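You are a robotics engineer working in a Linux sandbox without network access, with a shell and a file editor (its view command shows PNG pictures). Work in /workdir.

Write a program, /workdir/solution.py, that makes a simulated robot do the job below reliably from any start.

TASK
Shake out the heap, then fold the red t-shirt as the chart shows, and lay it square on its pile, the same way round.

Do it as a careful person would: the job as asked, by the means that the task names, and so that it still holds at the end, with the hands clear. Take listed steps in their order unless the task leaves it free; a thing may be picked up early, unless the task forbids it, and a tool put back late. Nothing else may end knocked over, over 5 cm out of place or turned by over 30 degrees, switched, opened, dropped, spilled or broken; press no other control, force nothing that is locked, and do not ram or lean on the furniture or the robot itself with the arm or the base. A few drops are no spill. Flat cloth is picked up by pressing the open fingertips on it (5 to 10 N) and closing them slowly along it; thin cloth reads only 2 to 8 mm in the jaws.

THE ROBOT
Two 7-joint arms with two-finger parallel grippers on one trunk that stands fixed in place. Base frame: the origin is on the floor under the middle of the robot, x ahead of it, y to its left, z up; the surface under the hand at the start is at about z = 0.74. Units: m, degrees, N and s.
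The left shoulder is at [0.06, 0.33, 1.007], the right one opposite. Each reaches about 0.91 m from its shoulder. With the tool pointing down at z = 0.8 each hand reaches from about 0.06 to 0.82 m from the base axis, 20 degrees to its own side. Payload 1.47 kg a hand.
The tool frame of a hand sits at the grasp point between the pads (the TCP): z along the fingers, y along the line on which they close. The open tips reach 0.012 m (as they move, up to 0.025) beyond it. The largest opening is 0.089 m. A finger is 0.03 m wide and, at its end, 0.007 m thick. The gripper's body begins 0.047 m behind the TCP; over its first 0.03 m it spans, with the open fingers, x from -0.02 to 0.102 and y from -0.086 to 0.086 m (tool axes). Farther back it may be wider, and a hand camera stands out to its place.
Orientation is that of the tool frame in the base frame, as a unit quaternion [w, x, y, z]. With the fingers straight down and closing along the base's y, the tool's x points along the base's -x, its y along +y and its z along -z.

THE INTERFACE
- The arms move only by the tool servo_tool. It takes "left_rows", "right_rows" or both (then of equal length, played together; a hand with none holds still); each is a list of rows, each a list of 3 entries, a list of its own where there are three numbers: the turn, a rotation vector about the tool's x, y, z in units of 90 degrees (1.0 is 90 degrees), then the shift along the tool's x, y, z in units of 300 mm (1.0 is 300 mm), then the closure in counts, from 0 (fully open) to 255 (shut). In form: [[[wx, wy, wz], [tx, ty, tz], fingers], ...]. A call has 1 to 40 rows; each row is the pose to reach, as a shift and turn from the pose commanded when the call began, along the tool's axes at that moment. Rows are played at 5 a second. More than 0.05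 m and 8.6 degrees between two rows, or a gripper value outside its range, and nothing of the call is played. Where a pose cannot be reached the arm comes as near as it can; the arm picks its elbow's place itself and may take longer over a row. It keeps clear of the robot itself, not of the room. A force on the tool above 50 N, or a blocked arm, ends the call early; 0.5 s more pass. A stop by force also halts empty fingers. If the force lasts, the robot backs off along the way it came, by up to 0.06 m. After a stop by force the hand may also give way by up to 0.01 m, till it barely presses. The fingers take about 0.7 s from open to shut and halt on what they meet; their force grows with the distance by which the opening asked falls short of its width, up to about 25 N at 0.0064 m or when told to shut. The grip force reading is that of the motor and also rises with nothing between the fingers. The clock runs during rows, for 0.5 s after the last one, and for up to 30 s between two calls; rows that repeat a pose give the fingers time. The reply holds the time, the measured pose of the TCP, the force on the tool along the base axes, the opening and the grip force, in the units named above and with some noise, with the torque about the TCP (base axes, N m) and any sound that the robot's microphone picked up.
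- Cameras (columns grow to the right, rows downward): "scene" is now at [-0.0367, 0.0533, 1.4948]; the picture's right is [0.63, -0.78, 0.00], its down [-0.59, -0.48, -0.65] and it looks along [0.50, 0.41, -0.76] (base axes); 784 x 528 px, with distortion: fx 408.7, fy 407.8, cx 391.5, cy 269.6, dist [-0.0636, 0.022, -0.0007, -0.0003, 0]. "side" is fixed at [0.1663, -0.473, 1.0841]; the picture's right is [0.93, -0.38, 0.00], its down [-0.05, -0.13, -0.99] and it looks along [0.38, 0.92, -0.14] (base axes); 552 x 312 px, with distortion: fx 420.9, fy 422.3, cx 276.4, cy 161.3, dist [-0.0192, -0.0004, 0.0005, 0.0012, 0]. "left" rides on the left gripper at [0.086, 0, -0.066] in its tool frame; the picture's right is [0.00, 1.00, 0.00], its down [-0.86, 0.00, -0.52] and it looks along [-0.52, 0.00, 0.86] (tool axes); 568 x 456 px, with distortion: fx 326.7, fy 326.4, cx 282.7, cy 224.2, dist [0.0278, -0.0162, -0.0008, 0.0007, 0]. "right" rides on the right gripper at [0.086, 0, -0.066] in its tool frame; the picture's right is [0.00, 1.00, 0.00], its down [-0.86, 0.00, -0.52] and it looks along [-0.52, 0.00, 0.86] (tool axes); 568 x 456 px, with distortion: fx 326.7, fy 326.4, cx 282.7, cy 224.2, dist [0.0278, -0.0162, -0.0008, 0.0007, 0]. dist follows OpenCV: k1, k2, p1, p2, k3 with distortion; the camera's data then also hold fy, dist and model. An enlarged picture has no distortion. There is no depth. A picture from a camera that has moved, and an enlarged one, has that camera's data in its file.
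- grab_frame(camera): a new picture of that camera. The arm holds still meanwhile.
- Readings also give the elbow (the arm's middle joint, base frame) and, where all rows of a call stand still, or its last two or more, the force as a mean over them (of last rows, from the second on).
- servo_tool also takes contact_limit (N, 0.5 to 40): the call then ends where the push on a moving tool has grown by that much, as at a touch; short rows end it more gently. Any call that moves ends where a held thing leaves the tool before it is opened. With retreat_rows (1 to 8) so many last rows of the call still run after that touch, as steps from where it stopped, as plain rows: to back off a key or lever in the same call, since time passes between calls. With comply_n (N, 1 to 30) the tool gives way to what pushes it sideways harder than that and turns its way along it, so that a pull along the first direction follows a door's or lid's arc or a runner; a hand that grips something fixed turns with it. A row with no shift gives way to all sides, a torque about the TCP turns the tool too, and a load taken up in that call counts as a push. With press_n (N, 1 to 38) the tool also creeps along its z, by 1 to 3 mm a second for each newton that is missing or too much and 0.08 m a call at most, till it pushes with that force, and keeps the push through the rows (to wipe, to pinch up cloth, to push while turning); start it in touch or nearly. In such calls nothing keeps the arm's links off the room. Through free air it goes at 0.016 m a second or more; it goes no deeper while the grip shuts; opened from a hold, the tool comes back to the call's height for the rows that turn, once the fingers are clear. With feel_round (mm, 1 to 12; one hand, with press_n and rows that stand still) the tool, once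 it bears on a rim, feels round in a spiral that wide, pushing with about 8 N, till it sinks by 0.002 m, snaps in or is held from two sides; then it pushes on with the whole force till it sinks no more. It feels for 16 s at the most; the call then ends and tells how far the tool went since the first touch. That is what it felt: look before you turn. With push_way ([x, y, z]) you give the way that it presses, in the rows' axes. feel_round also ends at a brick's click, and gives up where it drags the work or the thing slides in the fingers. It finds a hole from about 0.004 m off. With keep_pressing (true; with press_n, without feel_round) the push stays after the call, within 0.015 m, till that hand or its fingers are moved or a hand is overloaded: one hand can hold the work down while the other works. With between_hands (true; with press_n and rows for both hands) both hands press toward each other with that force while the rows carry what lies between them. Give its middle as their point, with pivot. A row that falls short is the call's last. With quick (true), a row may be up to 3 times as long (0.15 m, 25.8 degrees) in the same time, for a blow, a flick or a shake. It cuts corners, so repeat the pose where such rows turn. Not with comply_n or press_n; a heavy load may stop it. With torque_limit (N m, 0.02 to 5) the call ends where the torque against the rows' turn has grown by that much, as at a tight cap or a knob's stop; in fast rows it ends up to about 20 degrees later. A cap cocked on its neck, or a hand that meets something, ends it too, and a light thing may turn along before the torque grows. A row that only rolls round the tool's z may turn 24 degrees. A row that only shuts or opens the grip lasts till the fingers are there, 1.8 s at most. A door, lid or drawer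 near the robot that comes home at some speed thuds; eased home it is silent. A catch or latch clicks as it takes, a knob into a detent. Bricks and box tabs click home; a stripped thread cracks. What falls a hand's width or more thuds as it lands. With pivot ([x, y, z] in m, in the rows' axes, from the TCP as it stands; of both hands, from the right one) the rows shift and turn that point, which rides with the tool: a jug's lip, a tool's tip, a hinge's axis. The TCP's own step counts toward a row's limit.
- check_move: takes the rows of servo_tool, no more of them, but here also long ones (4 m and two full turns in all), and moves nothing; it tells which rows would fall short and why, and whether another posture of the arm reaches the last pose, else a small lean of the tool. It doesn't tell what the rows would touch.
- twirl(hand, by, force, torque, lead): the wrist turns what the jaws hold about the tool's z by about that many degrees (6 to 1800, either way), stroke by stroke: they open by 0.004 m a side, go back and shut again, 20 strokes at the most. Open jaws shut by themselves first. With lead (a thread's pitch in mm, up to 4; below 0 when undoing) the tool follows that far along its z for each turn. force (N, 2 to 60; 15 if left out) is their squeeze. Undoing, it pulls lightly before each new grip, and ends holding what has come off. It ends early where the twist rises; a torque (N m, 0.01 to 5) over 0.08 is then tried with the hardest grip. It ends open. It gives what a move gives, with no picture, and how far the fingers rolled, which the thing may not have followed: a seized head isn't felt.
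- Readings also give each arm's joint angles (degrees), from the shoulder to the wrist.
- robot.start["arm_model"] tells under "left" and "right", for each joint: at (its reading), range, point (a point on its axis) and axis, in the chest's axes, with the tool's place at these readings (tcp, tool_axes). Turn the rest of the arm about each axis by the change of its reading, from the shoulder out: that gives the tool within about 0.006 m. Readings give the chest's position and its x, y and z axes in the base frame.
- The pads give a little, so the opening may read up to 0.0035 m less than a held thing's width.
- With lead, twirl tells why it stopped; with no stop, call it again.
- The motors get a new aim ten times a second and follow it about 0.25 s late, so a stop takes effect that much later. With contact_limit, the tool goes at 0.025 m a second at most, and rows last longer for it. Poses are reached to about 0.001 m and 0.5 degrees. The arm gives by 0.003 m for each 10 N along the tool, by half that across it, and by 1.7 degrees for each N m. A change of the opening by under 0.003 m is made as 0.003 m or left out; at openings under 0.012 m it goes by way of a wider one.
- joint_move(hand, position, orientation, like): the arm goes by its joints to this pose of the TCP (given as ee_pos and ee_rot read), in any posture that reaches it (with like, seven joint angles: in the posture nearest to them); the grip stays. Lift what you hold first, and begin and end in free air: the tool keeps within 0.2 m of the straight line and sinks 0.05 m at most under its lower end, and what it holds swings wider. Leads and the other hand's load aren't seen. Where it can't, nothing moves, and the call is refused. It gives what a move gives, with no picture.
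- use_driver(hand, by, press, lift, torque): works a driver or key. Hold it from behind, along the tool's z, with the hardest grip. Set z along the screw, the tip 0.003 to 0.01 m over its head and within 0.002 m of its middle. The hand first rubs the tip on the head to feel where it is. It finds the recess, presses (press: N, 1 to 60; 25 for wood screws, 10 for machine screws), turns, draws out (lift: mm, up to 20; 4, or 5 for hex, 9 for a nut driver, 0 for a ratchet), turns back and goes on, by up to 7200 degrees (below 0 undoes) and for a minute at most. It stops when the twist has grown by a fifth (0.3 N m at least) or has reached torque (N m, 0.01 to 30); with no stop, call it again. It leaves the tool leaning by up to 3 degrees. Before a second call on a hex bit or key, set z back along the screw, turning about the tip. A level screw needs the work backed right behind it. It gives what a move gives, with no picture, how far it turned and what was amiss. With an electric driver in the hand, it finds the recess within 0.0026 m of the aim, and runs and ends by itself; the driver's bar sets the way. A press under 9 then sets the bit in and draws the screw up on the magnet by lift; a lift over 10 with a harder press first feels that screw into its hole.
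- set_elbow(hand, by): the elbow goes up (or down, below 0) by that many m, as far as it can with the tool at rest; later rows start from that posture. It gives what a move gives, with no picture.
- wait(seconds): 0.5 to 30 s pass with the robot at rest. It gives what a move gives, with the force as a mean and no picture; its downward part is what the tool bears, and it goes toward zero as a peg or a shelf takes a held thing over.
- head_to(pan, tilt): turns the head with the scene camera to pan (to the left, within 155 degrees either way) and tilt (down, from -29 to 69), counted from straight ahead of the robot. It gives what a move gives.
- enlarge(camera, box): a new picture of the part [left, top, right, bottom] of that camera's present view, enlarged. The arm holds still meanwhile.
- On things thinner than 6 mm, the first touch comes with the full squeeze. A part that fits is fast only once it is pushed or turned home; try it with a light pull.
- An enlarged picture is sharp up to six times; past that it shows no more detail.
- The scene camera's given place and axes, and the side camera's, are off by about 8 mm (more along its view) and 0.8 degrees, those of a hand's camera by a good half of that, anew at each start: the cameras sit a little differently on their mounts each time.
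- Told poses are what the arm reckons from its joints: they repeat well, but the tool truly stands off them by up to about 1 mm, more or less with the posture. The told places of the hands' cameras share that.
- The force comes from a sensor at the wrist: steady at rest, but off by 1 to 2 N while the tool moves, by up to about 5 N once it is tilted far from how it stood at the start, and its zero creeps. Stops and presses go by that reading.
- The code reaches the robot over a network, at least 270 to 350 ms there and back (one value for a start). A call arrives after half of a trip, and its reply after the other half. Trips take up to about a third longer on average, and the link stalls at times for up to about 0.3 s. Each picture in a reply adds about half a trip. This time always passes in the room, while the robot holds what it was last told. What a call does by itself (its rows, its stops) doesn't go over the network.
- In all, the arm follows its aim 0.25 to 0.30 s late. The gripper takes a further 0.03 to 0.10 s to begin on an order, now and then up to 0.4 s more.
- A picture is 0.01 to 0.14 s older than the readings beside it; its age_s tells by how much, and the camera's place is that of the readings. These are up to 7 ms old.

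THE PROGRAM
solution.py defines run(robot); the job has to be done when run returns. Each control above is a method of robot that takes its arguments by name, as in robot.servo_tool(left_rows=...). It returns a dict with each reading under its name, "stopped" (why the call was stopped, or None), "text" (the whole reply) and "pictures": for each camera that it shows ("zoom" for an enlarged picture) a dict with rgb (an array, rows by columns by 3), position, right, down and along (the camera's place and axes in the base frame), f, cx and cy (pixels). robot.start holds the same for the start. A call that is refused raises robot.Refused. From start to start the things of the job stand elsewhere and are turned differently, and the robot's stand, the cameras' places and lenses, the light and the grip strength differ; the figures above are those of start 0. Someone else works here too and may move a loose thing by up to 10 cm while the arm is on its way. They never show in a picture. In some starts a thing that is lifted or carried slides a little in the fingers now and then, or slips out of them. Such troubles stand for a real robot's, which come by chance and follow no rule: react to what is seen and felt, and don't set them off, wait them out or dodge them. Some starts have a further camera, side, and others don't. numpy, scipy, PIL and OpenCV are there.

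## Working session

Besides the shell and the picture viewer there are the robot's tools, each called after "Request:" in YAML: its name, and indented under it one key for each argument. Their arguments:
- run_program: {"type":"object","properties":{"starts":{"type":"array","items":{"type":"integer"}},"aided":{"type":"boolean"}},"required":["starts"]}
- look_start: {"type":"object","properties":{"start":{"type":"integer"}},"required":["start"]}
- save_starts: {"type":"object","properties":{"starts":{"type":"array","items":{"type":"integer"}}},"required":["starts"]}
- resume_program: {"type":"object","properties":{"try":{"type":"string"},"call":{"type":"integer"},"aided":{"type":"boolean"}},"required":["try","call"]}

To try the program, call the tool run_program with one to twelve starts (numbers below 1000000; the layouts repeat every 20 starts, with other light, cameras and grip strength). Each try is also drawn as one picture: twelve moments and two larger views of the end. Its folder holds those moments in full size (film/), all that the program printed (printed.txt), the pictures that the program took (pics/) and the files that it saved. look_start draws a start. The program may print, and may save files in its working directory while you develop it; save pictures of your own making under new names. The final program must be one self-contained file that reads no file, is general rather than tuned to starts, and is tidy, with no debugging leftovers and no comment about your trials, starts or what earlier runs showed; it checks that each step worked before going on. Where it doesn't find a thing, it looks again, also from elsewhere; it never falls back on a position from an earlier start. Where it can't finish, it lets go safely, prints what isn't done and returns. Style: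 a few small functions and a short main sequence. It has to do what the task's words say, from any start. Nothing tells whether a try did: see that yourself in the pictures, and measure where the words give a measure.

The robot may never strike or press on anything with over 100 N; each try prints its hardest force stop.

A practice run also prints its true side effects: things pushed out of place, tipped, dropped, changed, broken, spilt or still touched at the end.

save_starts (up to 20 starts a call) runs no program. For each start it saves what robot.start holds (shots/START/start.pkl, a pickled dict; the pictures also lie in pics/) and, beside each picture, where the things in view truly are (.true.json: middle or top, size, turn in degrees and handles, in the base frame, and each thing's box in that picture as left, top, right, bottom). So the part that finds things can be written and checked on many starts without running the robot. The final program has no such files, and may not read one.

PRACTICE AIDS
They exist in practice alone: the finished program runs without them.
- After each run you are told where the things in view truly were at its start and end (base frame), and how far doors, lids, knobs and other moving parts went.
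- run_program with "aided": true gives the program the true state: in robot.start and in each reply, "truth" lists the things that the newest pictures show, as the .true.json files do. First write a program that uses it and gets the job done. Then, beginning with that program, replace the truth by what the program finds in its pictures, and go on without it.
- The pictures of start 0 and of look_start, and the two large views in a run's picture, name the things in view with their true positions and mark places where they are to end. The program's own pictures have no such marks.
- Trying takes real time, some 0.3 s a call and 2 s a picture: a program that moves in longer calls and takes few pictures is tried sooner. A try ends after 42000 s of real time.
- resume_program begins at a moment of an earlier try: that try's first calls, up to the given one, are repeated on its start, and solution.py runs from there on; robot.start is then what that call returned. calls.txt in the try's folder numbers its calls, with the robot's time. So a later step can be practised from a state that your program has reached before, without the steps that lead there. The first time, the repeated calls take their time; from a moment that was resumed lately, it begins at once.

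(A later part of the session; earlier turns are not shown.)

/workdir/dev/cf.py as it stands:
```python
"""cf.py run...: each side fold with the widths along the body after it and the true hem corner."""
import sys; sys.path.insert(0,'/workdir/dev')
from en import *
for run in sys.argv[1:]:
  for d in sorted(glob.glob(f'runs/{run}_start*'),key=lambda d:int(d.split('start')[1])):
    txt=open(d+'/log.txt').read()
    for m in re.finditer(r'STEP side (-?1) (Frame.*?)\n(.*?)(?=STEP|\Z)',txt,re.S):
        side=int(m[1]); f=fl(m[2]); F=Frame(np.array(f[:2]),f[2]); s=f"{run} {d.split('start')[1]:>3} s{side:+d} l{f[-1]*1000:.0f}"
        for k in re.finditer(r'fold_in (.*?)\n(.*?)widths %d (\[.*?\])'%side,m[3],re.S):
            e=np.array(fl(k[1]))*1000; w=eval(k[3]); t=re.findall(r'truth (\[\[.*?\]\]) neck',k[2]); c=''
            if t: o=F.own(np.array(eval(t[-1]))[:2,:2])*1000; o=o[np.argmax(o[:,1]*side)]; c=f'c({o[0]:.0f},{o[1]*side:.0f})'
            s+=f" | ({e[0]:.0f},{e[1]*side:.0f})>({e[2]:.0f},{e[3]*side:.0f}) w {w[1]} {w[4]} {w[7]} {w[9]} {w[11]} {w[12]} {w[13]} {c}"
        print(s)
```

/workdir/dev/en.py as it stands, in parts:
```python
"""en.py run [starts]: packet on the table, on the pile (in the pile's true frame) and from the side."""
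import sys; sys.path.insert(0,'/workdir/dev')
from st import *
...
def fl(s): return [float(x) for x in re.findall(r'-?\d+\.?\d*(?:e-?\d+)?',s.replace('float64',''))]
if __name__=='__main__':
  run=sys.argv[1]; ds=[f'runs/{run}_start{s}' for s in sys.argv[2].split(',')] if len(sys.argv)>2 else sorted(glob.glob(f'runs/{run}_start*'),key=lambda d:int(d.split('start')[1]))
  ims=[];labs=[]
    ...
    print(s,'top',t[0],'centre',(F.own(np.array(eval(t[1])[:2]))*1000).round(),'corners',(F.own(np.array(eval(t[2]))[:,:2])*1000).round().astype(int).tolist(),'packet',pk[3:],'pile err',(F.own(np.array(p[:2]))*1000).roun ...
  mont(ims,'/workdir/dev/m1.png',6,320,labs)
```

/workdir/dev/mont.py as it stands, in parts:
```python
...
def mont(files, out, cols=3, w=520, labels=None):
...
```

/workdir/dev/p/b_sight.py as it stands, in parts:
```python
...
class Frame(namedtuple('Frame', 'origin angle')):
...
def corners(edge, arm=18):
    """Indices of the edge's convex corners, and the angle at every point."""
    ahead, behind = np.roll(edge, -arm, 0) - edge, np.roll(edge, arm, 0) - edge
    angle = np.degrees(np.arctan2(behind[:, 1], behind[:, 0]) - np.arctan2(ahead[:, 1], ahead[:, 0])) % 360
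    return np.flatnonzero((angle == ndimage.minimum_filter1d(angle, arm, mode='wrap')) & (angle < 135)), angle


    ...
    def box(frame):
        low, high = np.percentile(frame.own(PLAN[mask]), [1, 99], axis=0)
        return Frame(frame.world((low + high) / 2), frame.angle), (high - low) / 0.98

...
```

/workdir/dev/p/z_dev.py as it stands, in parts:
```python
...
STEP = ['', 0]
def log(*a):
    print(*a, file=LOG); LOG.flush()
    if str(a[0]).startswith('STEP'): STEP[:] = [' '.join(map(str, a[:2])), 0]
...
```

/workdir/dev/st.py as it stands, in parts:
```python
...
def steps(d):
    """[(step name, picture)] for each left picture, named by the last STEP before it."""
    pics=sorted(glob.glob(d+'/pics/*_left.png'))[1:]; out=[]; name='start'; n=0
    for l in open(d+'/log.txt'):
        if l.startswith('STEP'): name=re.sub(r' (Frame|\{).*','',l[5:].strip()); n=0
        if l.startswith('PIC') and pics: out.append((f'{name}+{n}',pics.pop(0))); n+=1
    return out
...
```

```bash
cd /workdir; cat dev/sm.sh; for d in runs/016_start*; do echo "== $d"; awk '/^  t[0-9]/{t=$1} /^STEP|SETBACK|MISSED|TEST SLIP|STOP|ASTRAY/{s=$1=="STEP"?$2:$0; printf "%s@%s ", substr(s,1,50), t} /^on pile/{printf "\n   %s\n", $0} END{print ""}' $d/log.txt | sed 's/shake_by_ends/E/g; s/lay_by_hem/H/g; s/turn_round/R/g; s/@t\([0-9]*\)\.[0-9]*/@\1/g'; done
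```

```text
#!/bin/bash
# summary of steps: sm.sh run [starts]
r=$1; shift; ds="$@"; [ -z "$ds" ] && ds=$(ls -d runs/${r}_start* | sed 's/.*start//' | sort -n)
for s in $ds; do f=runs/${r}_start$s/log.txt; echo "== $s: $(grep -m1 ^VARIANT $f | tr -d "'" | cut -c9-130)"
awk '/^  t[0-9]/{t=$1} /^STEP/{printf "%s%s@%s ", $2, ($2=="side"?$3:""), t} /^place/{printf "[lay %s %s %s] ", $(NF-4), $(NF-2), $NF} /MISSED|TEST SLIP|put_down failed/{printf "<%s %s %s> ", $1,$2,$3} /^    STOP/{printf "<STOP> "} /^    ASTRAY/{printf "<ASTRAY> "} /^SETBACK/{printf "<SETBACK> "} /hem misfit/{printf "h%s ", $3} END{print t}' $f; done
== runs/016_start81
E0@18 H1@48 side@76 side@123 hem@155 packet@171 turn@183 end@209 
   on pile edges [-0.106 -0.089  0.116  0.093] ball [-0.038  0.009] out 0.005
take_off@215 trail0@237 E1@258 E2@285 E3@313 E4@345 E5@369 trail6@396 E7@420 E8@447 E9@475 
== runs/016_start84
E0@20 R1@57 H2@118 side@147 TEST SLIP ['left']@158 SETBACK fold_in the cloth is not in the fingers@165 side@203 TEST SLIP ['left']@213 SETBACK fold_in the cloth is not in the fingers@221 hem@261 packet@279 turn@291 end@323 
   on pile edges [-0.115 -0.09   0.12   0.093] ball [-0.034  0.001] out 0.004

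== runs/016_start85
E0@19 H1@53 side@85 side@123 hem@156 packet@173 turn@184 end@218 
   on pile edges [-0.128 -0.084  0.106  0.093] ball [-0.05   0.001] out 0.005
take_off@224 trail0@250 E1@269 E2@299 E3@326 E4@356     STOP stopped in row 1 (left hand): the held th@372 SETBACK E stopped in row 1 (left hand)@372 trail5@386 E6@408 E7@439 E8@468 
== runs/016_start87
E0@19 H1@50 side@81 side@114 hem@151     STOP stopped in row 8 (left hand): the arm was@168 SETBACK hem_to_collar stopped in row 8 (left hand)@168 packet@177 turn@189 end@216 
   on pile edges [-0.106 -0.095  0.118  0.094] ball [-0.037  0.004] out 0.005
take_off@222 trail0@243 E1@263 E2@295 E3@322 E4@347 E5@375     STOP stopped in row 9 (left hand): the held th@391 SETBACK E stopped in row 9 (left hand)@391 trail6@406 E7@428 E8@458 R9@486 
== runs/016_start88
E0@18 R1@53 H2@112 side@143 side@176 hem@212 packet@229 turn@241 end@268 
   on pile edges [-0.112 -0.096  0.119  0.088] ball [-0.038  0.003] out 0.005
take_off@274 trail0@294 E1@315 E2@347 H3@374 H4@405 trail5@436 E6@459 
== runs/016_start89
E0@20 H1@55 side@87 side@120 hem@156 packet@174 turn@187 end@218 
   on pile edges [-0.112 -0.092  0.124  0.095] ball [-0.028  0.013] out 0.001
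take_off@225 trail0@253 E1@275     STOP stopped in row 4 (right hand): the held t@285 SETBACK E stopped in row 4 (right hand@285 E2@300 E3@332     STOP stopped in row 4 (left hand): the held th@345 SETBACK E stopped in row 4 (left hand)@345 trail4@361 E5@382 E6@411 R7@440 
== runs/016_start91
E0@19 H1@51 side@79 side@110 hem@141 packet@157 turn@168 end@199 
   on pile edges [-0.109 -0.098  0.111  0.094] ball [-0.039  0.013] out 0.008
take_off@205 trail0@231 E1@252 E2@282 E3@312 E4@342 E5@374 trail6@403 E7@424 R8@456 
== runs/016_start92
E0@19 R1@51 H2@111 side@140 side@176 hem@211 TEST SLIP ['left']@221 SETBACK hem_to_collar the cloth is not in the fing@231 packet@239 turn@251 end@278 
   on pile edges [-0.119 -0.087  0.118  0.1  ] ball [-0.036  0.009] out 0.003

== runs/016_start94
E0@19 H1@51 side@80 side@113 hem@149 packet@166 turn@178 end@206 
   on pile edges [-0.109 -0.086  0.119  0.093] ball [-0.038  0.012] out 0.004
take_off@212 trail0@235 E1@254 E2@282 E3@307 E4@334 E5@363 trail6@390 E7@417 E8@447 R9@479 
== runs/016_start96
E0@19 H1@52 side@82 side@115 MISSED ['left'] Pinch(gap=0.03, depth=np.float64(0@122 hem@153 packet@170 turn@182 end@210 
   on pile edges [-0.106 -0.087  0.12   0.098] ball [-0.034  0.012] out 0.005
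take_off@217 trail0@241 E1@260 E2@288 E3@312 E4@336 H5@361 H6@394 trail7@428 E8@452 E9@483 
== runs/016_start97
E0@19 TEST SLIP ['left', 'right']@28 SETBACK E the cloth is not in the fing@35 E1@38 R2@69 H3@128 TEST SLIP ['right']@139 SETBACK H the cloth is not in the fingers@148 trail4@166 E5@186 E6@218 E7@249 E8@277 E9@306 trail10@333 E11@354 R12@386 H13@447 side@476 side@510 hem@545 packet@563 turn@576 end@607 
   on pile edges [-0.112 -0.095  0.119  0.086] ball [-0.038 -0.005] out 0.005

== runs/016_start98
E0@19 H1@51 side@83 side@117 hem@151 packet@168 turn@180 TEST SLIP ['right']@191 SETBACK turn_onto_pile the cloth is not in the fin@200 packet@219 SETBACK the shirt is not folded neatly@231 trail0@234 E1@254 E2@279 E3@307 MISSED ['left'] Pinch(gap=0.035, depth=0.036, thic@315 E4@340 E5@365 trail6@393 E7@416 E8@447 MISSED ['left'] Pinch(gap=0.035, depth=0.036, thic@457     STOP stopped in row 1 (right hand): the held t@468 SETBACK E stopped in row 1 (right hand@468 E9@486 
```

```bash
cd /workdir; python3 dev/so.py 016 2>&1 | cut -c1-200; python3 dev/cf.py 016 2>&1 | cut -c1-200
```

```text
016 81 turn 1.0 size [220, 179] out [4, 5] [6, 4] edges [-106, 123, -91, 96] ball [-42, 8] ([29, -57], 4, '0.822')
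016 84 turn 2.0 size [233, 182] out [3, 4] [6, 2] edges [-118, 125, -92, 96] ball [-37, 2] ([40, -29], -1, '0.831')
016 85 turn 3.0 size [229, 174] out [2, 5] [6, 3] edges [-131, 113, -87, 94] ball [-39, 0] ([32, -39], -7, '0.83')
016 87 turn -1.0 size [221, 187] out [1, 4] [2, 5] edges [-107, 125, -97, 96] ball [-42, 3] ([72, -61], -10, '0.822')
016 88 turn -1.5 size [229, 183] out [3, 5] [2, 6] edges [-114, 125, -99, 90] ball [-40, 4] ([16, -68], -3, '0.826')
016 89 turn -1.0 size [234, 187] out [2, 1] [1, 1] edges [-114, 128, -93, 96] ball [-34, 11] ([43, -47], 9, '0.827')
016 91 turn -3.0 size [217, 189] out [2, 8] [3, 7] edges [-110, 118, -102, 96] ball [-41, 12] ([43, -49], 13, '0.832')
016 92 turn 3.5 size [232, 184] out [3, 4] [6, 2] edges [-122, 124, -88, 102] ball [-35, 7] ([-6, -45], -1, '0.831')
016 94 turn 0.0 size [227, 178] out [3, 4] [3, 4] edges [-111, 122, -89, 94] ball [-43, 9] ([11, -57], -5, '0.827')
016 96 turn 0.5 size [224, 184] out [3, 5] [3, 4] edges [-108, 124, -89, 101] ball [-40, 6] ([42, -46], -9, '0.832')
016 97 turn -2.5 size [232, 178] out [4, 4] [5, 4] edges [-114, 123, -97, 90] ball [-40, -4] ([38, -51], 6, '0.826')
016  81 s+1 l86 | (118,180)>(118,12) w 87 86 89 93 128 137 113 c(378,147) | (395,133)>(408,29) w 87 86 89 90 92 92 92 c(409,46) | (405,91)>(408,71) w 88 87 88 88 87 85 84 c(415,18)
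016  81 s-1 l86 | (118,216)>(118,-25) w 83 84 85 100 129 142 49 c(380,146) | (370,136)>(406,26) w 84 85 85 82 80 77 75 c(421,6)
016  84 s+1 l86 | (118,218)>(118,-26) w 155 146 144 146 147 148 146 c(415,128) | (118,154)>(118,38) w 89 84 97 100 103 104 105 c(414,89) | (407,104)>(409,58) w 95 86 87 83 70 60 54 c(416,45)
016  84 s-1 l86 | (118,214)>(118,-22) w 167 167 164 162 158 156 156 c(428,147) | (118,164)>(118,28) w 85 92 109 121 129 156 84 c(399,147) | (390,154)>(405,20) w 90 90 87 83 78 72 67 c(417,-23)
016  85 s+1 l86 | (118,185)>(118,7) w 85 83 88 88 87 87 86 c(424,48) | (418,86)>(412,76) w 84 83 86 87 83 74 68 c(421,34)
016  85 s-1 l88 | (118,234)>(118,-38) w 90 87 86 92 98 100 101 c(418,56) | (407,101)>(412,61) w 90 89 85 84 78 74 66 c(419,30)
016  87 s+1 l86 | (118,222)>(118,-30) w 86 82 84 87 89 90 90 c(419,79) | (409,89)>(411,73) w 86 83 84 84 81 78 76 c(418,62)
016  87 s-1 l88 | (118,236)>(118,-41) w 91 94 100 107 113 117 118 c(424,72) | (407,118)>(410,44) w 92 94 92 89 82 78 75 c(419,7)
016  88 s+1 l86 | (118,169)>(118,23) w 91 85 93 98 101 102 103 c(417,48) | (406,102)>(410,60) w 94 89 87 85 81 76 72 c(419,21)
016  88 s-1 l84 | (118,213)>(118,-24) w 82 86 88 89 90 90 91 c(420,74) | (411,90)>(410,72) w 82 86 87 83 74 66 60 c(419,36)
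016  89 s+1 l86 | (118,183)>(118,9) w 84 89 92 96 97 98 99 c(420,63) | (413,98)>(411,64) w 84 91 93 92 86 78 74 c(420,38)
016  89 s-1 l84 | (118,225)>(118,-23) w 95 93 100 107 112 117 120 c(425,82) | (406,118)>(409,44) w 98 93 89 82 71 69 62 c(415,-10)
016  91 s+1 l86 | (118,214)>(118,-22) w 89 89 92 93 95 96 96 c(438,81) | (429,96)>(420,66) w 92 89 90 88 80 70 63 c(433,39)
016  91 s-1 l85 | (118,218)>(118,-8) w 97 93 103 118 131 138 80 c(410,104) | (389,137)>(417,25) w 97 92 91 90 85 83 77 c(426,4)
016  92 s+1 l86 | (118,214)>(118,-22) w 85 81 84 86 87 89 90 c(421,73) | (407,90)>(408,72) w 86 84 84 84 83 78 77 c(423,62)
016  92 s-1 l87 | (118,216)>(118,-18) w 94 90 91 94 99 101 103 c(422,70) | (403,102)>(407,60) w 94 92 90 88 82 77 74 c(416,26)
016  94 s+1 l86 | (118,176)>(118,16) w 86 86 89 89 136 135 92 c(374,148) | (374,146)>(407,16) w 87 88 88 83 83 81 79 c(416,2)
016  94 s-1 l86 | (118,215)>(118,-23) w 81 84 85 94 131 139 74 c(382,142) | (372,135)>(407,27) w 81 84 84 85 83 81 80 c(422,18)
016  96 s+1 l86 | (118,178)>(118,14) w 82 86 92 95 99 99 99 c(422,60) | (415,98)>(408,64) w 84 88 91 90 83 74 73 c(422,35)
016  96 s-1 l86 | (118,219)>(118,-11) w 99 94 96 106 116 119 122 c(419,104) | (404,121)>(409,41) w 99 95 94 91 83 76 74 c(422,13)
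016  97 s+1 l86 | (118,173)>(118,19) w 87 86 90 93 94 96 96 c(427,61) | (419,95)>(413,67) w 88 86 88 87 81 75 71 c(421,33)
016  97 s-1 l86 | (118,229)>(118,-37) w 90 90 100 129 167 126 33 c(366,166) | (352,161)>(408,2) w 90 87 86 83 81 81 81 c(423,-16)
016  98 s+1 l86 | (118,173)>(118,19) w 82 88 92 97 100 101 102 c(426,55) | (411,102)>(408,60) w 82 88 90 90 83 76 76 c(421,30)
016  98 s-1 l85 | (118,221)>(118,-30) w 85 85 88 97 109 114 43 c(414,87) | (393,114)>(406,48) w 85 86 87 85 79 76 72 c(421,24)
```

```bash
cd /workdir; cat > dev/sq.py <<'EOF'
"""sq.py run starts first [cols] [width]: the picture before each spreading step from the given STEP mark on, with the spots held and the true corners."""
import sys; sys.path.insert(0,'/workdir/dev')
from en import *
run,ss,first=sys.argv[1:4]; cols=int(sys.argv[4]) if len(sys.argv)>4 else 6; w=int(sys.argv[5]) if len(sys.argv)>5 else 310; box=(0.17,0.8,0.14,0.82); ims=[];labs=[]
px=lambda p:(int((box[3]-p[1])*1000),int((box[1]-p[0])*1000))
for s in ss.split(','):
    d=f'runs/{run}_start{s}'; pics=sorted(glob.glob(d+'/pics/*_left.png'))[1:]; on=False; cur=None; tr=None; n0=len(ims)
    def add(lab,spots=()):
        im=tv(cur,box)
        if tr is not None:
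            for k,(q,c) in enumerate(zip(tr,[(0,255,0)]*2+[(255,0,0)]*2+[(0,255,255)])): cv2.circle(im,px(q),9,c,3)
        for h,q in spots: cv2.drawMarker(im,px(q),(0,0,0),cv2.MARKER_TILTED_CROSS,26,3)
        ims.append(im); labs.append(s+' '+lab)
    for l in open(d+'/log.txt'):
        if l.startswith('PIC') and pics: cur=pics.pop(0)
        m=re.match(r'\s+truth (\[\[.*?\]\]) neck (\[.*?\])',l)
        if m: tr=np.array(eval(m[1])+[eval(m[2])])
        if first in l: on=True
        if on and re.match(r'STEP (shake|trail|turn_round|lay_by)',l):
            add(l.split()[1].replace('shake_by_ends','E').replace('lay_by_hem','H').replace('turn_round','R'),[(h,fl(q)) for h,q in re.findall(r"'(\w+)': \(array\((\[.*?\])",l)])
    add('last')
    while (len(ims)-n0)%cols and len(ss.split(','))>1: ims.append(ims[-1]*0); labs.append('')
mont(ims,'/workdir/dev/m1.png',cols,w,labs)
EOF
python3 dev/sq.py 016 81,91,94 "STEP take_off" 6 310
```

```text
(no output)
```

View /workdir/dev/m1.png

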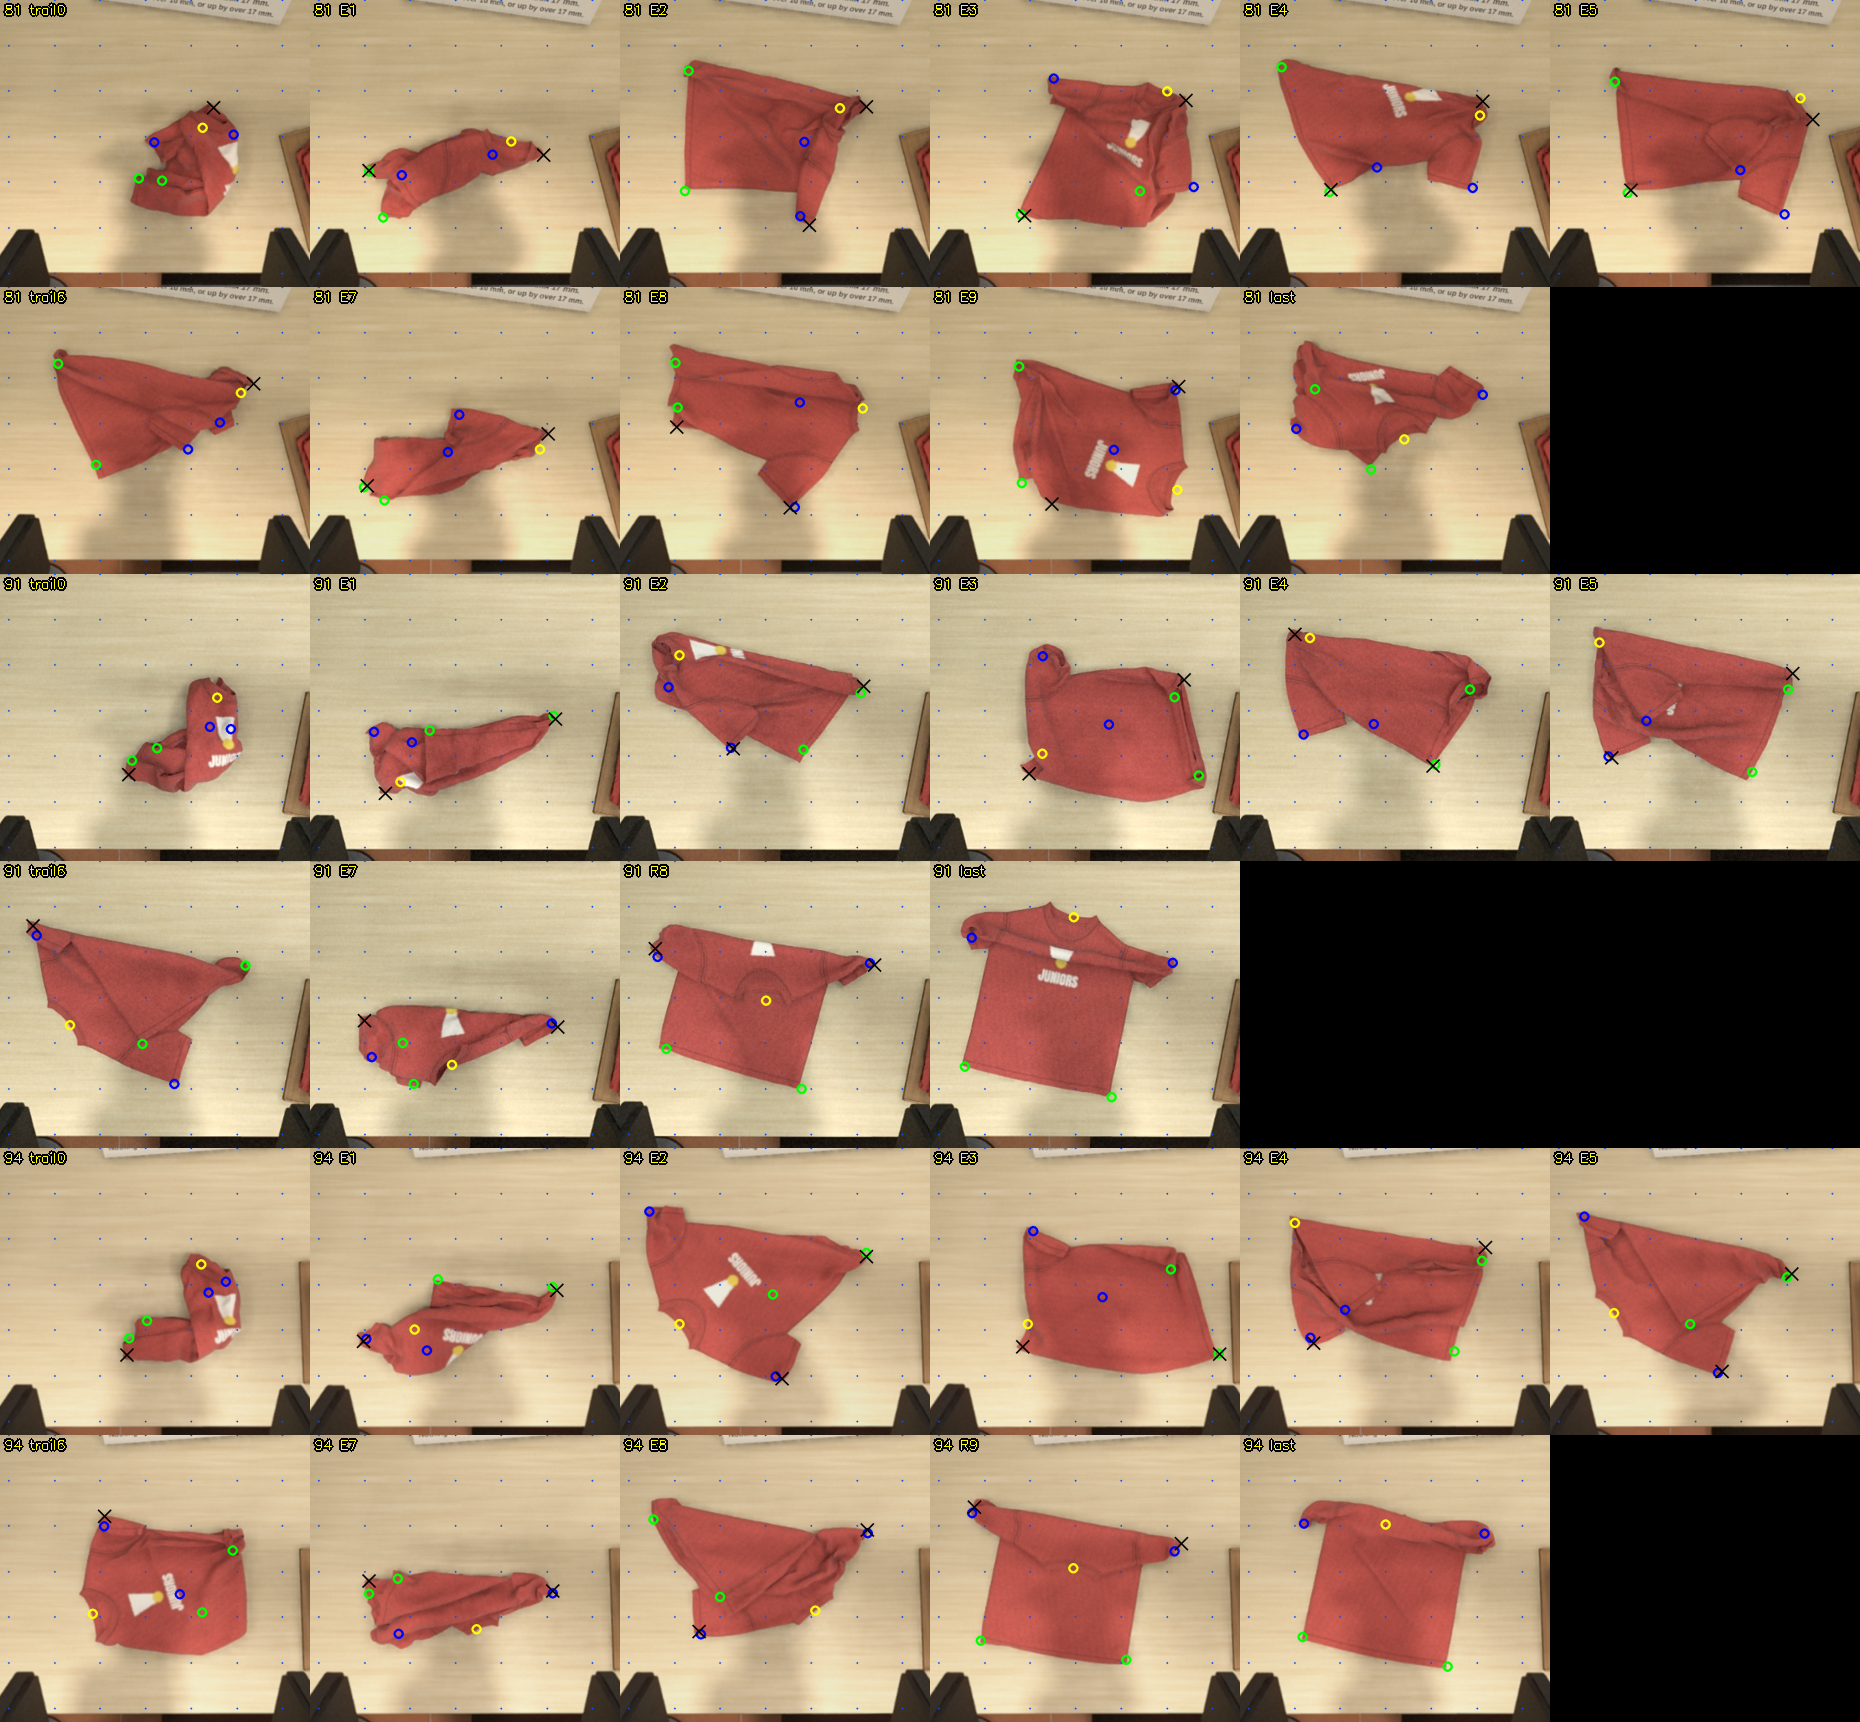

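```bash
cd /workdir; sed -i 's|re.findall(r"\x27(\\w+)\x27: \\(array\\((\\\[.\*?\\\])",l)|re.findall(r"\x27(\\w+)\x27: \\(array\\((\\[.*?\\])",l)|' dev/sq.py; python3 dev/sq.py 016 85,87,89 "STEP take_off" 6 310; for s in 85 87 89 98; do echo == $s; grep -B4 -A1 "STOP" runs/016_start$s/log.txt | grep -v truth | cut -c1-250; done; grep -m3 "^STEP shake" runs/016_start94/log.txt
```

```text
== 85
  t369.5 r8092 n8 {'quick': True} |l [0.45  0.535 1.2  ] e1 F[0.3, -0.1, 0.2] o0.004 q[-25, 1, -3, 72, 0, 107, 40] |r [0.391 0.265 1.207] e2 F[0.3, -0.7, -0.4] o0.0024 q[44, 23, 26, 58, -13, 70, -12]
  t370.8 r8111 n1  |l [0.456 0.57  1.2  ] e1 F[0.5, -1.8, 0.5] o0.004 q[-27, 6, -5, 66, 1, 108, 36] |r [0.384 0.231 1.204] e1 F[0.4, 0.6, -0.4] o0.0024 q[43, 21, 26, 57, -12, 79, -14]
  pull 0.347 2.3
  t372.2 r8137 n1  |l [0.46 0.59 1.2 ] e0 F[0.2, -0.2, 0.6] o0.0 q[-28, 10, -6, 61, 1, 109, 34] |r [0.379 0.21  1.205] e1 F[0.5, -0.8, -0.8] o0.0024 q[43, 22, 26, 54, -12, 85, -14]
    STOP stopped in row 1 (left hand): the held thing left the tool; the commanded pose is now the measured one
SETBACK shake_by_ends stopped in row 1 (left hand): the held thing left the tool; the commanded pose is now the measured one
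== 87
  t159.8 r2583 n2  |l [0.664 0.431 0.747] e3 F[-1.0, 0.0, 3.5] o0.0356 q[-22, 57, 16, 63, -7, 76, 64] |r [0.633 0.327 0.754] e4 F[-0.2, -0.1, 4.0] o0.0356 q[33, 83, 34, 47, -6, 9, -29]
  t161.4 r2644 n4  |l [0.648 0.437 0.748] e2 F[1.1, -0.2, 3.3] o0.0048 q[-23, 53, 16, 70, -7, 73, 64] |r [0.62  0.334 0.755] e5 F[0.7, -0.2, 3.8] o0.0056 q[33, 81, 32, 50, -6, 6, -27]
  t165.6 r2782 n16  |l [0.313 0.541 0.763] e1 F[-0.4, 0.5, 0.3] o0.0032 q[-61, 9, 15, 138, 9, 53, 19] |r [0.281 0.441 0.764] e1 F[-0.4, -0.2, -0.1] o0.0048 q[67, 65, 10, 56, -4, 36, 22]
  t168.4 r2884 n9  |l [0.297 0.555 0.786] e86 F[0.1, 0.3, 0.4] o0.03 q[-48, 5, -1, 138, 10, 57, 15] |r [0.262 0.443 0.797] e81 F[0.1, 0.1, 1.7] o0.0296 q[69, 60, 10, 60, -5, 35, 24]
    STOP stopped in row 8 (left hand): the arm was blocked (arm near the other arm); the commanded pose is now the measured one
SETBACK hem_to_collar stopped in row 8 (left hand): the arm was blocked (arm near the other arm); the commanded pose is now the measured one
--
  t388.2 r7688 n8 {'quick': True} |l [0.441 0.506 1.2  ] e2 F[0.0, -0.2, -0.1] o0.0012 q[-51, -4, 24, 77, 2, 106, 21] |r [0.399 0.297 1.207] e2 F[-0.7, 0.4, -1.3] o0.0036 q[41, 26, 33, 57, -19, 65, 73]
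  t389.2 r7714 n1  |l [0.45  0.538 1.2  ] e1 F[-0.4, -1.2, -0.2] o0.0012 q[-51, 2, 24, 72, -1, 107, 19] |r [0.39  0.261 1.204] e2 F[0.1, 1.7, -1.1] o0.0036 q[39, 23, 33, 59, -16, 72, 71]
  pull 0.285 2.9
  t391.8 r7789 n9 {'quick': True} |l [0.442 0.511 1.206] e6 F[-0.2, 0.3, 0.2] o0.0 q[-47, -3, 21, 76, 1, 106, 21] |r [0.388 0.288 1.232] e26 F[-1.0, 1.6, -2.6] o0.0032 q[40, 23, 34, 58, -18, 65, 72]
    STOP stopped in row 9 (left hand): the held thing left the tool; the commanded pose is now the measured one
SETBACK shake_by_ends stopped in row 9 (left hand): the held thing left the tool; the commanded pose is now the measured one
== 89
  t280.2 r6114 n12 {'quick': True} |l [0.336 0.633 0.757] e1 F[-0.2, -0.1, 0.0] o0.0352 q[-15, 11, -32, 142, 12, 30, -18] |r [0.478 0.328 0.762] e1 F[-0.1, 0.2, 0.2] o0.0352 q[47, 62, 19, 61, -24, 39, 4]
  t281.5 r6146 n2  |l [0.336 0.634 0.745] e1 F[0.2, -0.3, 2.1] o0.0352 q[-16, 13, -31, 141, 14, 28, -20] |r [0.479 0.329 0.751] e2 F[-0.3, 0.2, 2.5] o0.0355 q[47, 64, 19, 60, -24, 38, 3]
  t283.2 r6201 n4  |l [0.346 0.622 0.745] e3 F[-1.2, 1.1, 6.4] o0.0061 q[-14, 13, -30, 142, 13, 28, -16] |r [0.466 0.336 0.75 ] e5 F[0.5, -0.5, 5.0] o0.0077 q[48, 63, 18, 61, -24, 37, 5]
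  t285.0 r6258 n8 {'quick': True} |l [0.355 0.601 0.952] e271 F[-0.3, -0.1, -0.4] o0.0048 q[-9, -16, -31, 129, -9, 65, -3] |r [0.464 0.315 0.958] e267 F[-0.5, 0.2, 0.2] o0.0 q[45, 42, 22, 65, -18, 51, 8]
    STOP stopped in row 4 (right hand): the held thing left the tool; the commanded pose is now the measured one
SETBACK shake_by_ends stopped in row 4 (right hand): the held thing left the tool; the commanded pose is now the measured one
--
  t340.3 r7185 n2  |l [0.467 0.676 0.743] e1 F[-0.7, -0.1, 2.1] o0.0352 q[-4, 36, -39, 112, 33, 44, -23] |r [0.339 0.41  0.748] e1 F[-0.1, -0.5, 0.3] o0.0349 q[56, 66, 24, 59, -33, 36, 4]
  t341.7 r7212 n2  |l [0.468 0.676 0.742] e3 F[-1.5, -0.9, 5.9] o0.0352 q[-4, 37, -39, 112, 33, 44, -23] |r [0.339 0.411 0.747] e2 F[-0.2, -0.6, 3.2] o0.0349 q[56, 66, 24, 59, -33, 36, 4]
  t343.6 r7251 n4  |l [0.479 0.664 0.743] e4 F[-1.1, 0.0, 6.4] o0.0051 q[-2, 36, -39, 112, 33, 43, -21] |r [0.352 0.409 0.747] e3 F[-1.1, -0.4, 4.6] o0.0048 q[55, 67, 24, 58, -33, 36, 3]
  t345.5 r7320 n8 {'quick': True} |l [0.471 0.637 0.937] e281 F[-0.3, 0.0, -0.1] o0.0 q[10, 13, -51, 107, 11, 65, -4] |r [0.361 0.375 0.942] e289 F[-0.2, 0.3, 0.1] o0.0045 q[50, 46, 30, 64, -27, 52, -3]
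    STOP stopped in row 4 (left hand): the held thing left the tool; the commanded pose is now the measured one
SETBACK shake_by_ends stopped in row 4 (left hand): the held thing left the tool; the commanded pose is now the measured one
== 98
  t462.2 r9129 n2  |l [0.476 0.679 0.743] e1 F[-0.3, -0.3, 2.3] o0.0448 q[-13, 34, -29, 111, 25, 41, -29]
  t463.9 r9175 n4  |l [0.487 0.66  0.743] e4 F[-0.1, 0.2, 4.5] o0.004 q[-10, 33, -29, 112, 24, 40, -27]
  t467.3 r9255 n9 {'quick': True} |l [0.447 0.533 1.199] e2 F[0.1, -0.4, -0.6] o0.0028 q[4, 0, -32, 74, 0, 106, 22] |r [0.392 0.268 1.207] e2 F[0.4, 0.3, -1.3] o0.0044 q[38, 25, 36, 57, -19, 72, -35]
  t468.6 r9281 n1  |l [0.456 0.568 1.2  ] e1 F[0.2, 0.0, -0.8] o0.0028 q[-1, 7, -35, 66, 5, 108, 15] |r [0.385 0.232 1.206] e1 F[0.4, 0.0, -0.6] o0.0 q[37, 23, 36, 56, -17, 79, -36]
    STOP stopped in row 1 (right hand): the held thing left the tool; the commanded pose is now the measured one
SETBACK shake_by_ends stopped in row 1 (right hand): the held thing left the tool; the commanded pose is now the measured one
STEP shake_by_ends0 {'left': (array([0.374, 0.527]), -60), 'right': (array([0.494, 0.321]), 94)}
STEP shake_by_ends1 {'left': (array([0.376, 0.703]), -73), 'right': (array([0.488, 0.278]), 137)}
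STEP shake_by_ends2 {'left': (array([0.294, 0.464]), 20), 'right': (array([0.562, 0.279]), 92)}
```

View /workdir/dev/m1.png

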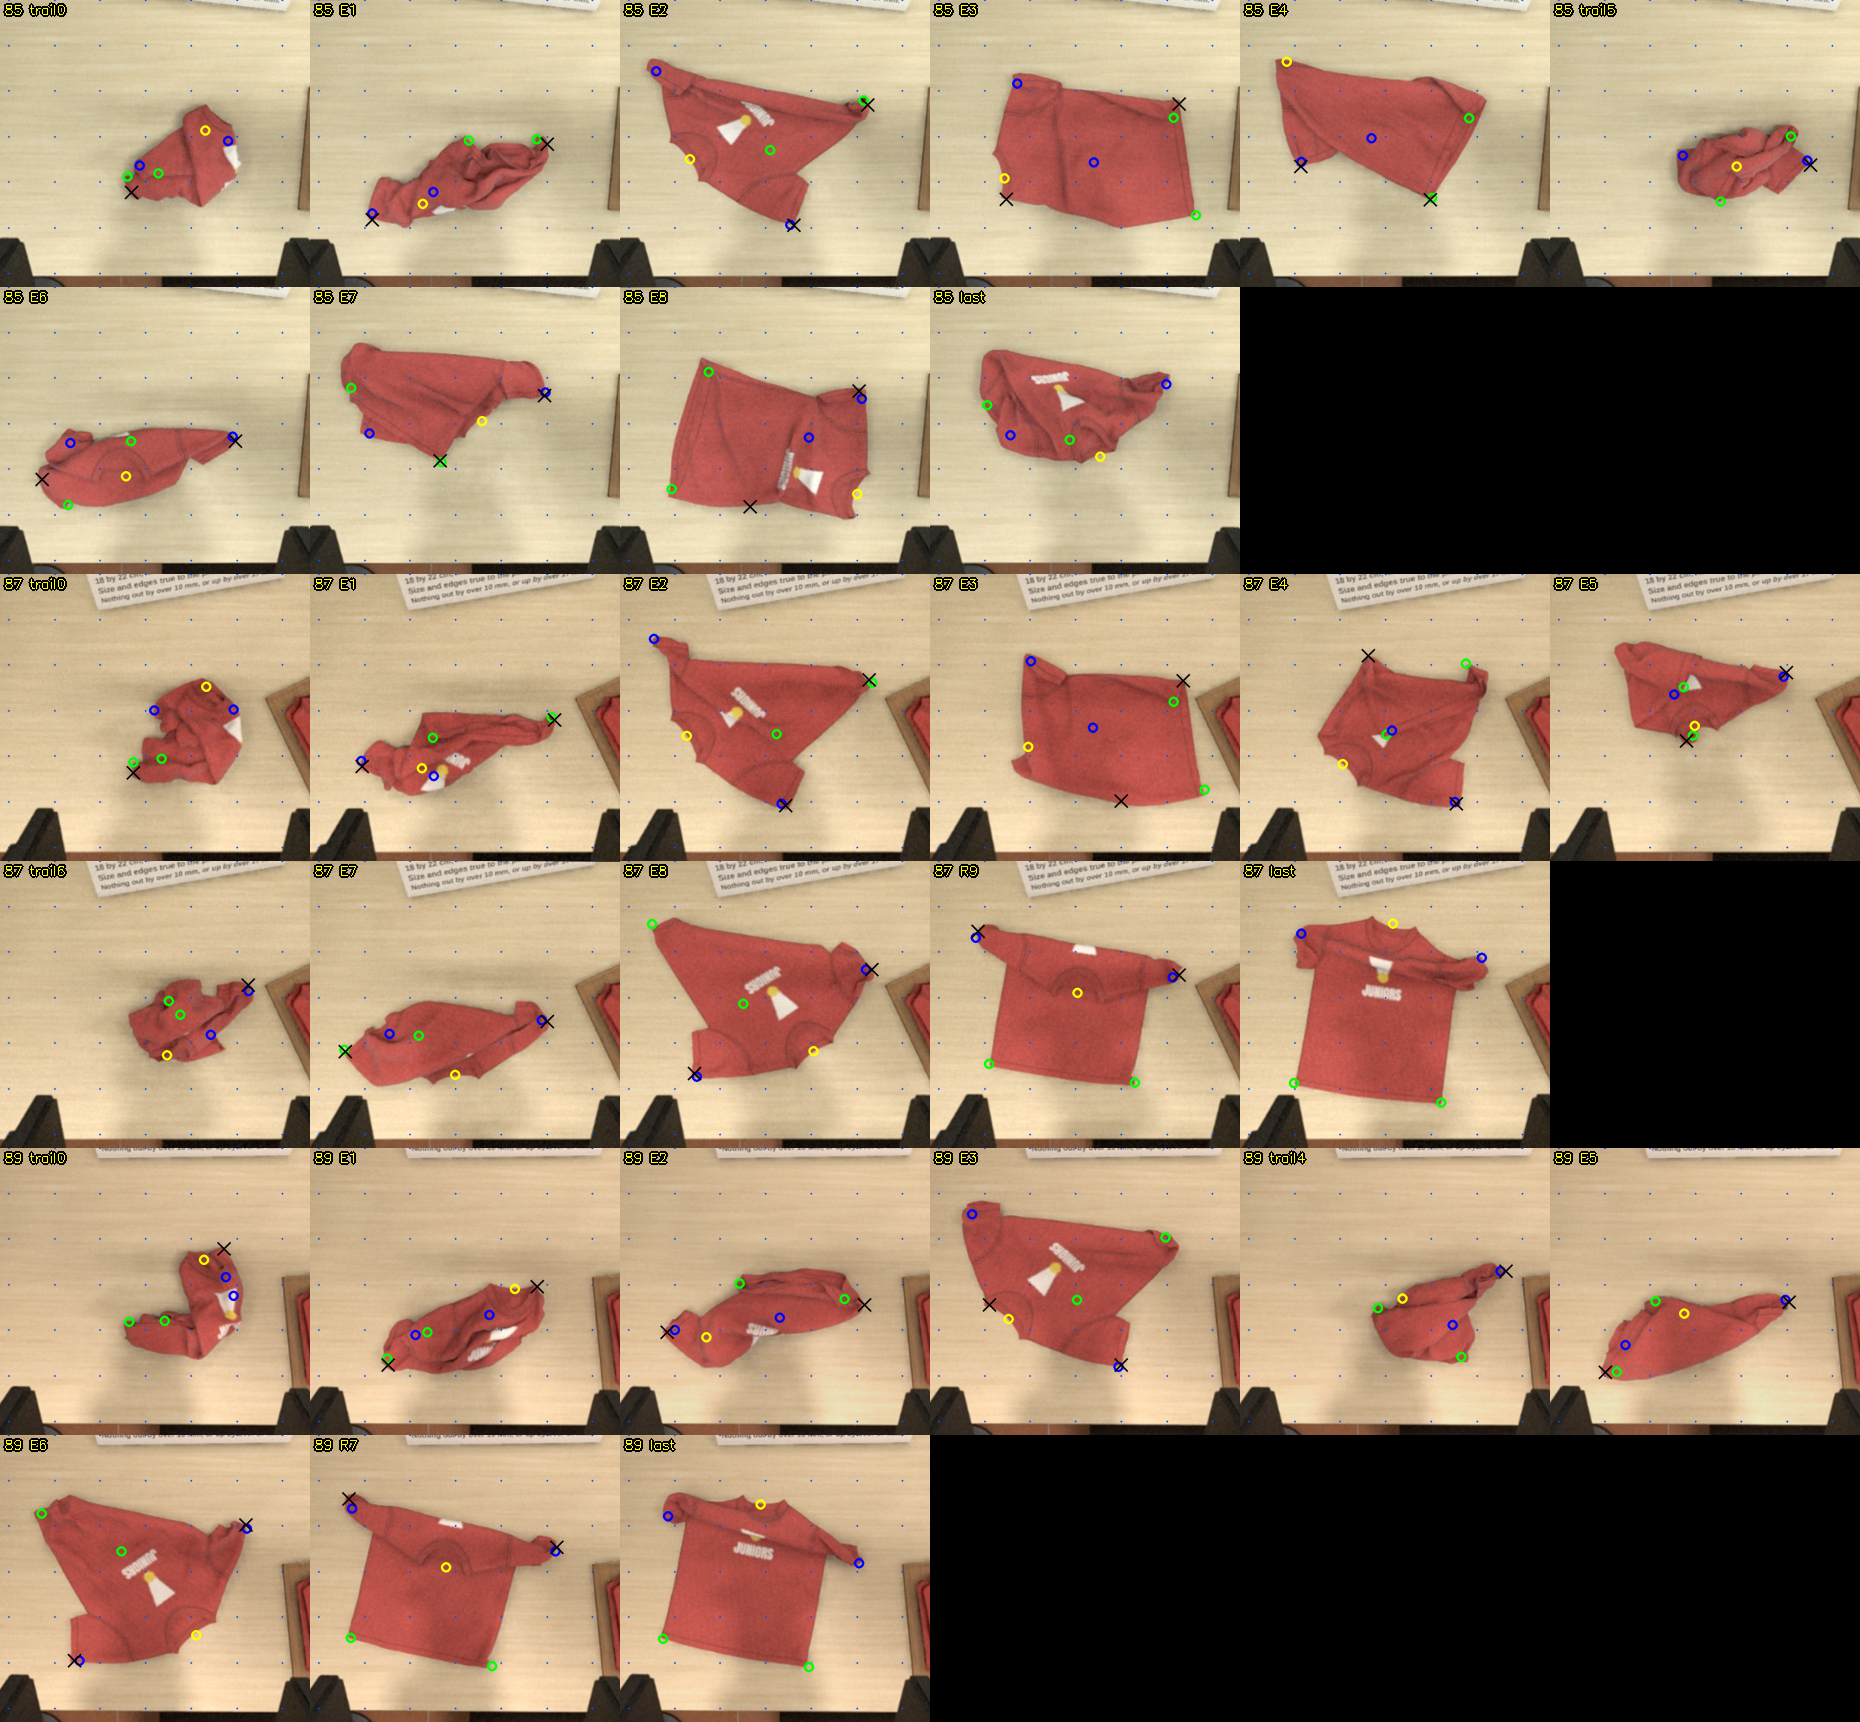

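```bash
cd /workdir; python3 dev/sq.py 016 88,96 "STEP take_off" 6 300; cp dev/m1.png dev/m2.png; python3 dev/sq.py 016 97,98 "TEST SLIP" 6 300; python3 - <<'EOF'
import cv2,numpy as np
a,b=cv2.imread('/workdir/dev/m2.png'),cv2.imread('/workdir/dev/m1.png'); m=np.vstack([a,b]); cv2.imwrite('/workdir/dev/m1.png',cv2.resize(m,None,fx=0.8,fy=0.8,interpolation=cv2.INTER_AREA))
EOF
grep -h "^place" runs/016_start{88,96}/log.txt | sed 's/.*lack/lack/'
```

```text
lack body 0.008 sleeves 0.057 cover 0.955
lack body 0.041 sleeves 0.061 cover 0.879
lack body 0.043 sleeves 0.062 cover 0.869
lack body 0.017 sleeves 0.046 cover 0.959
lack body 0.03 sleeves 0.084 cover 0.827
lack body 0.044 sleeves 0.076 cover 0.816
```

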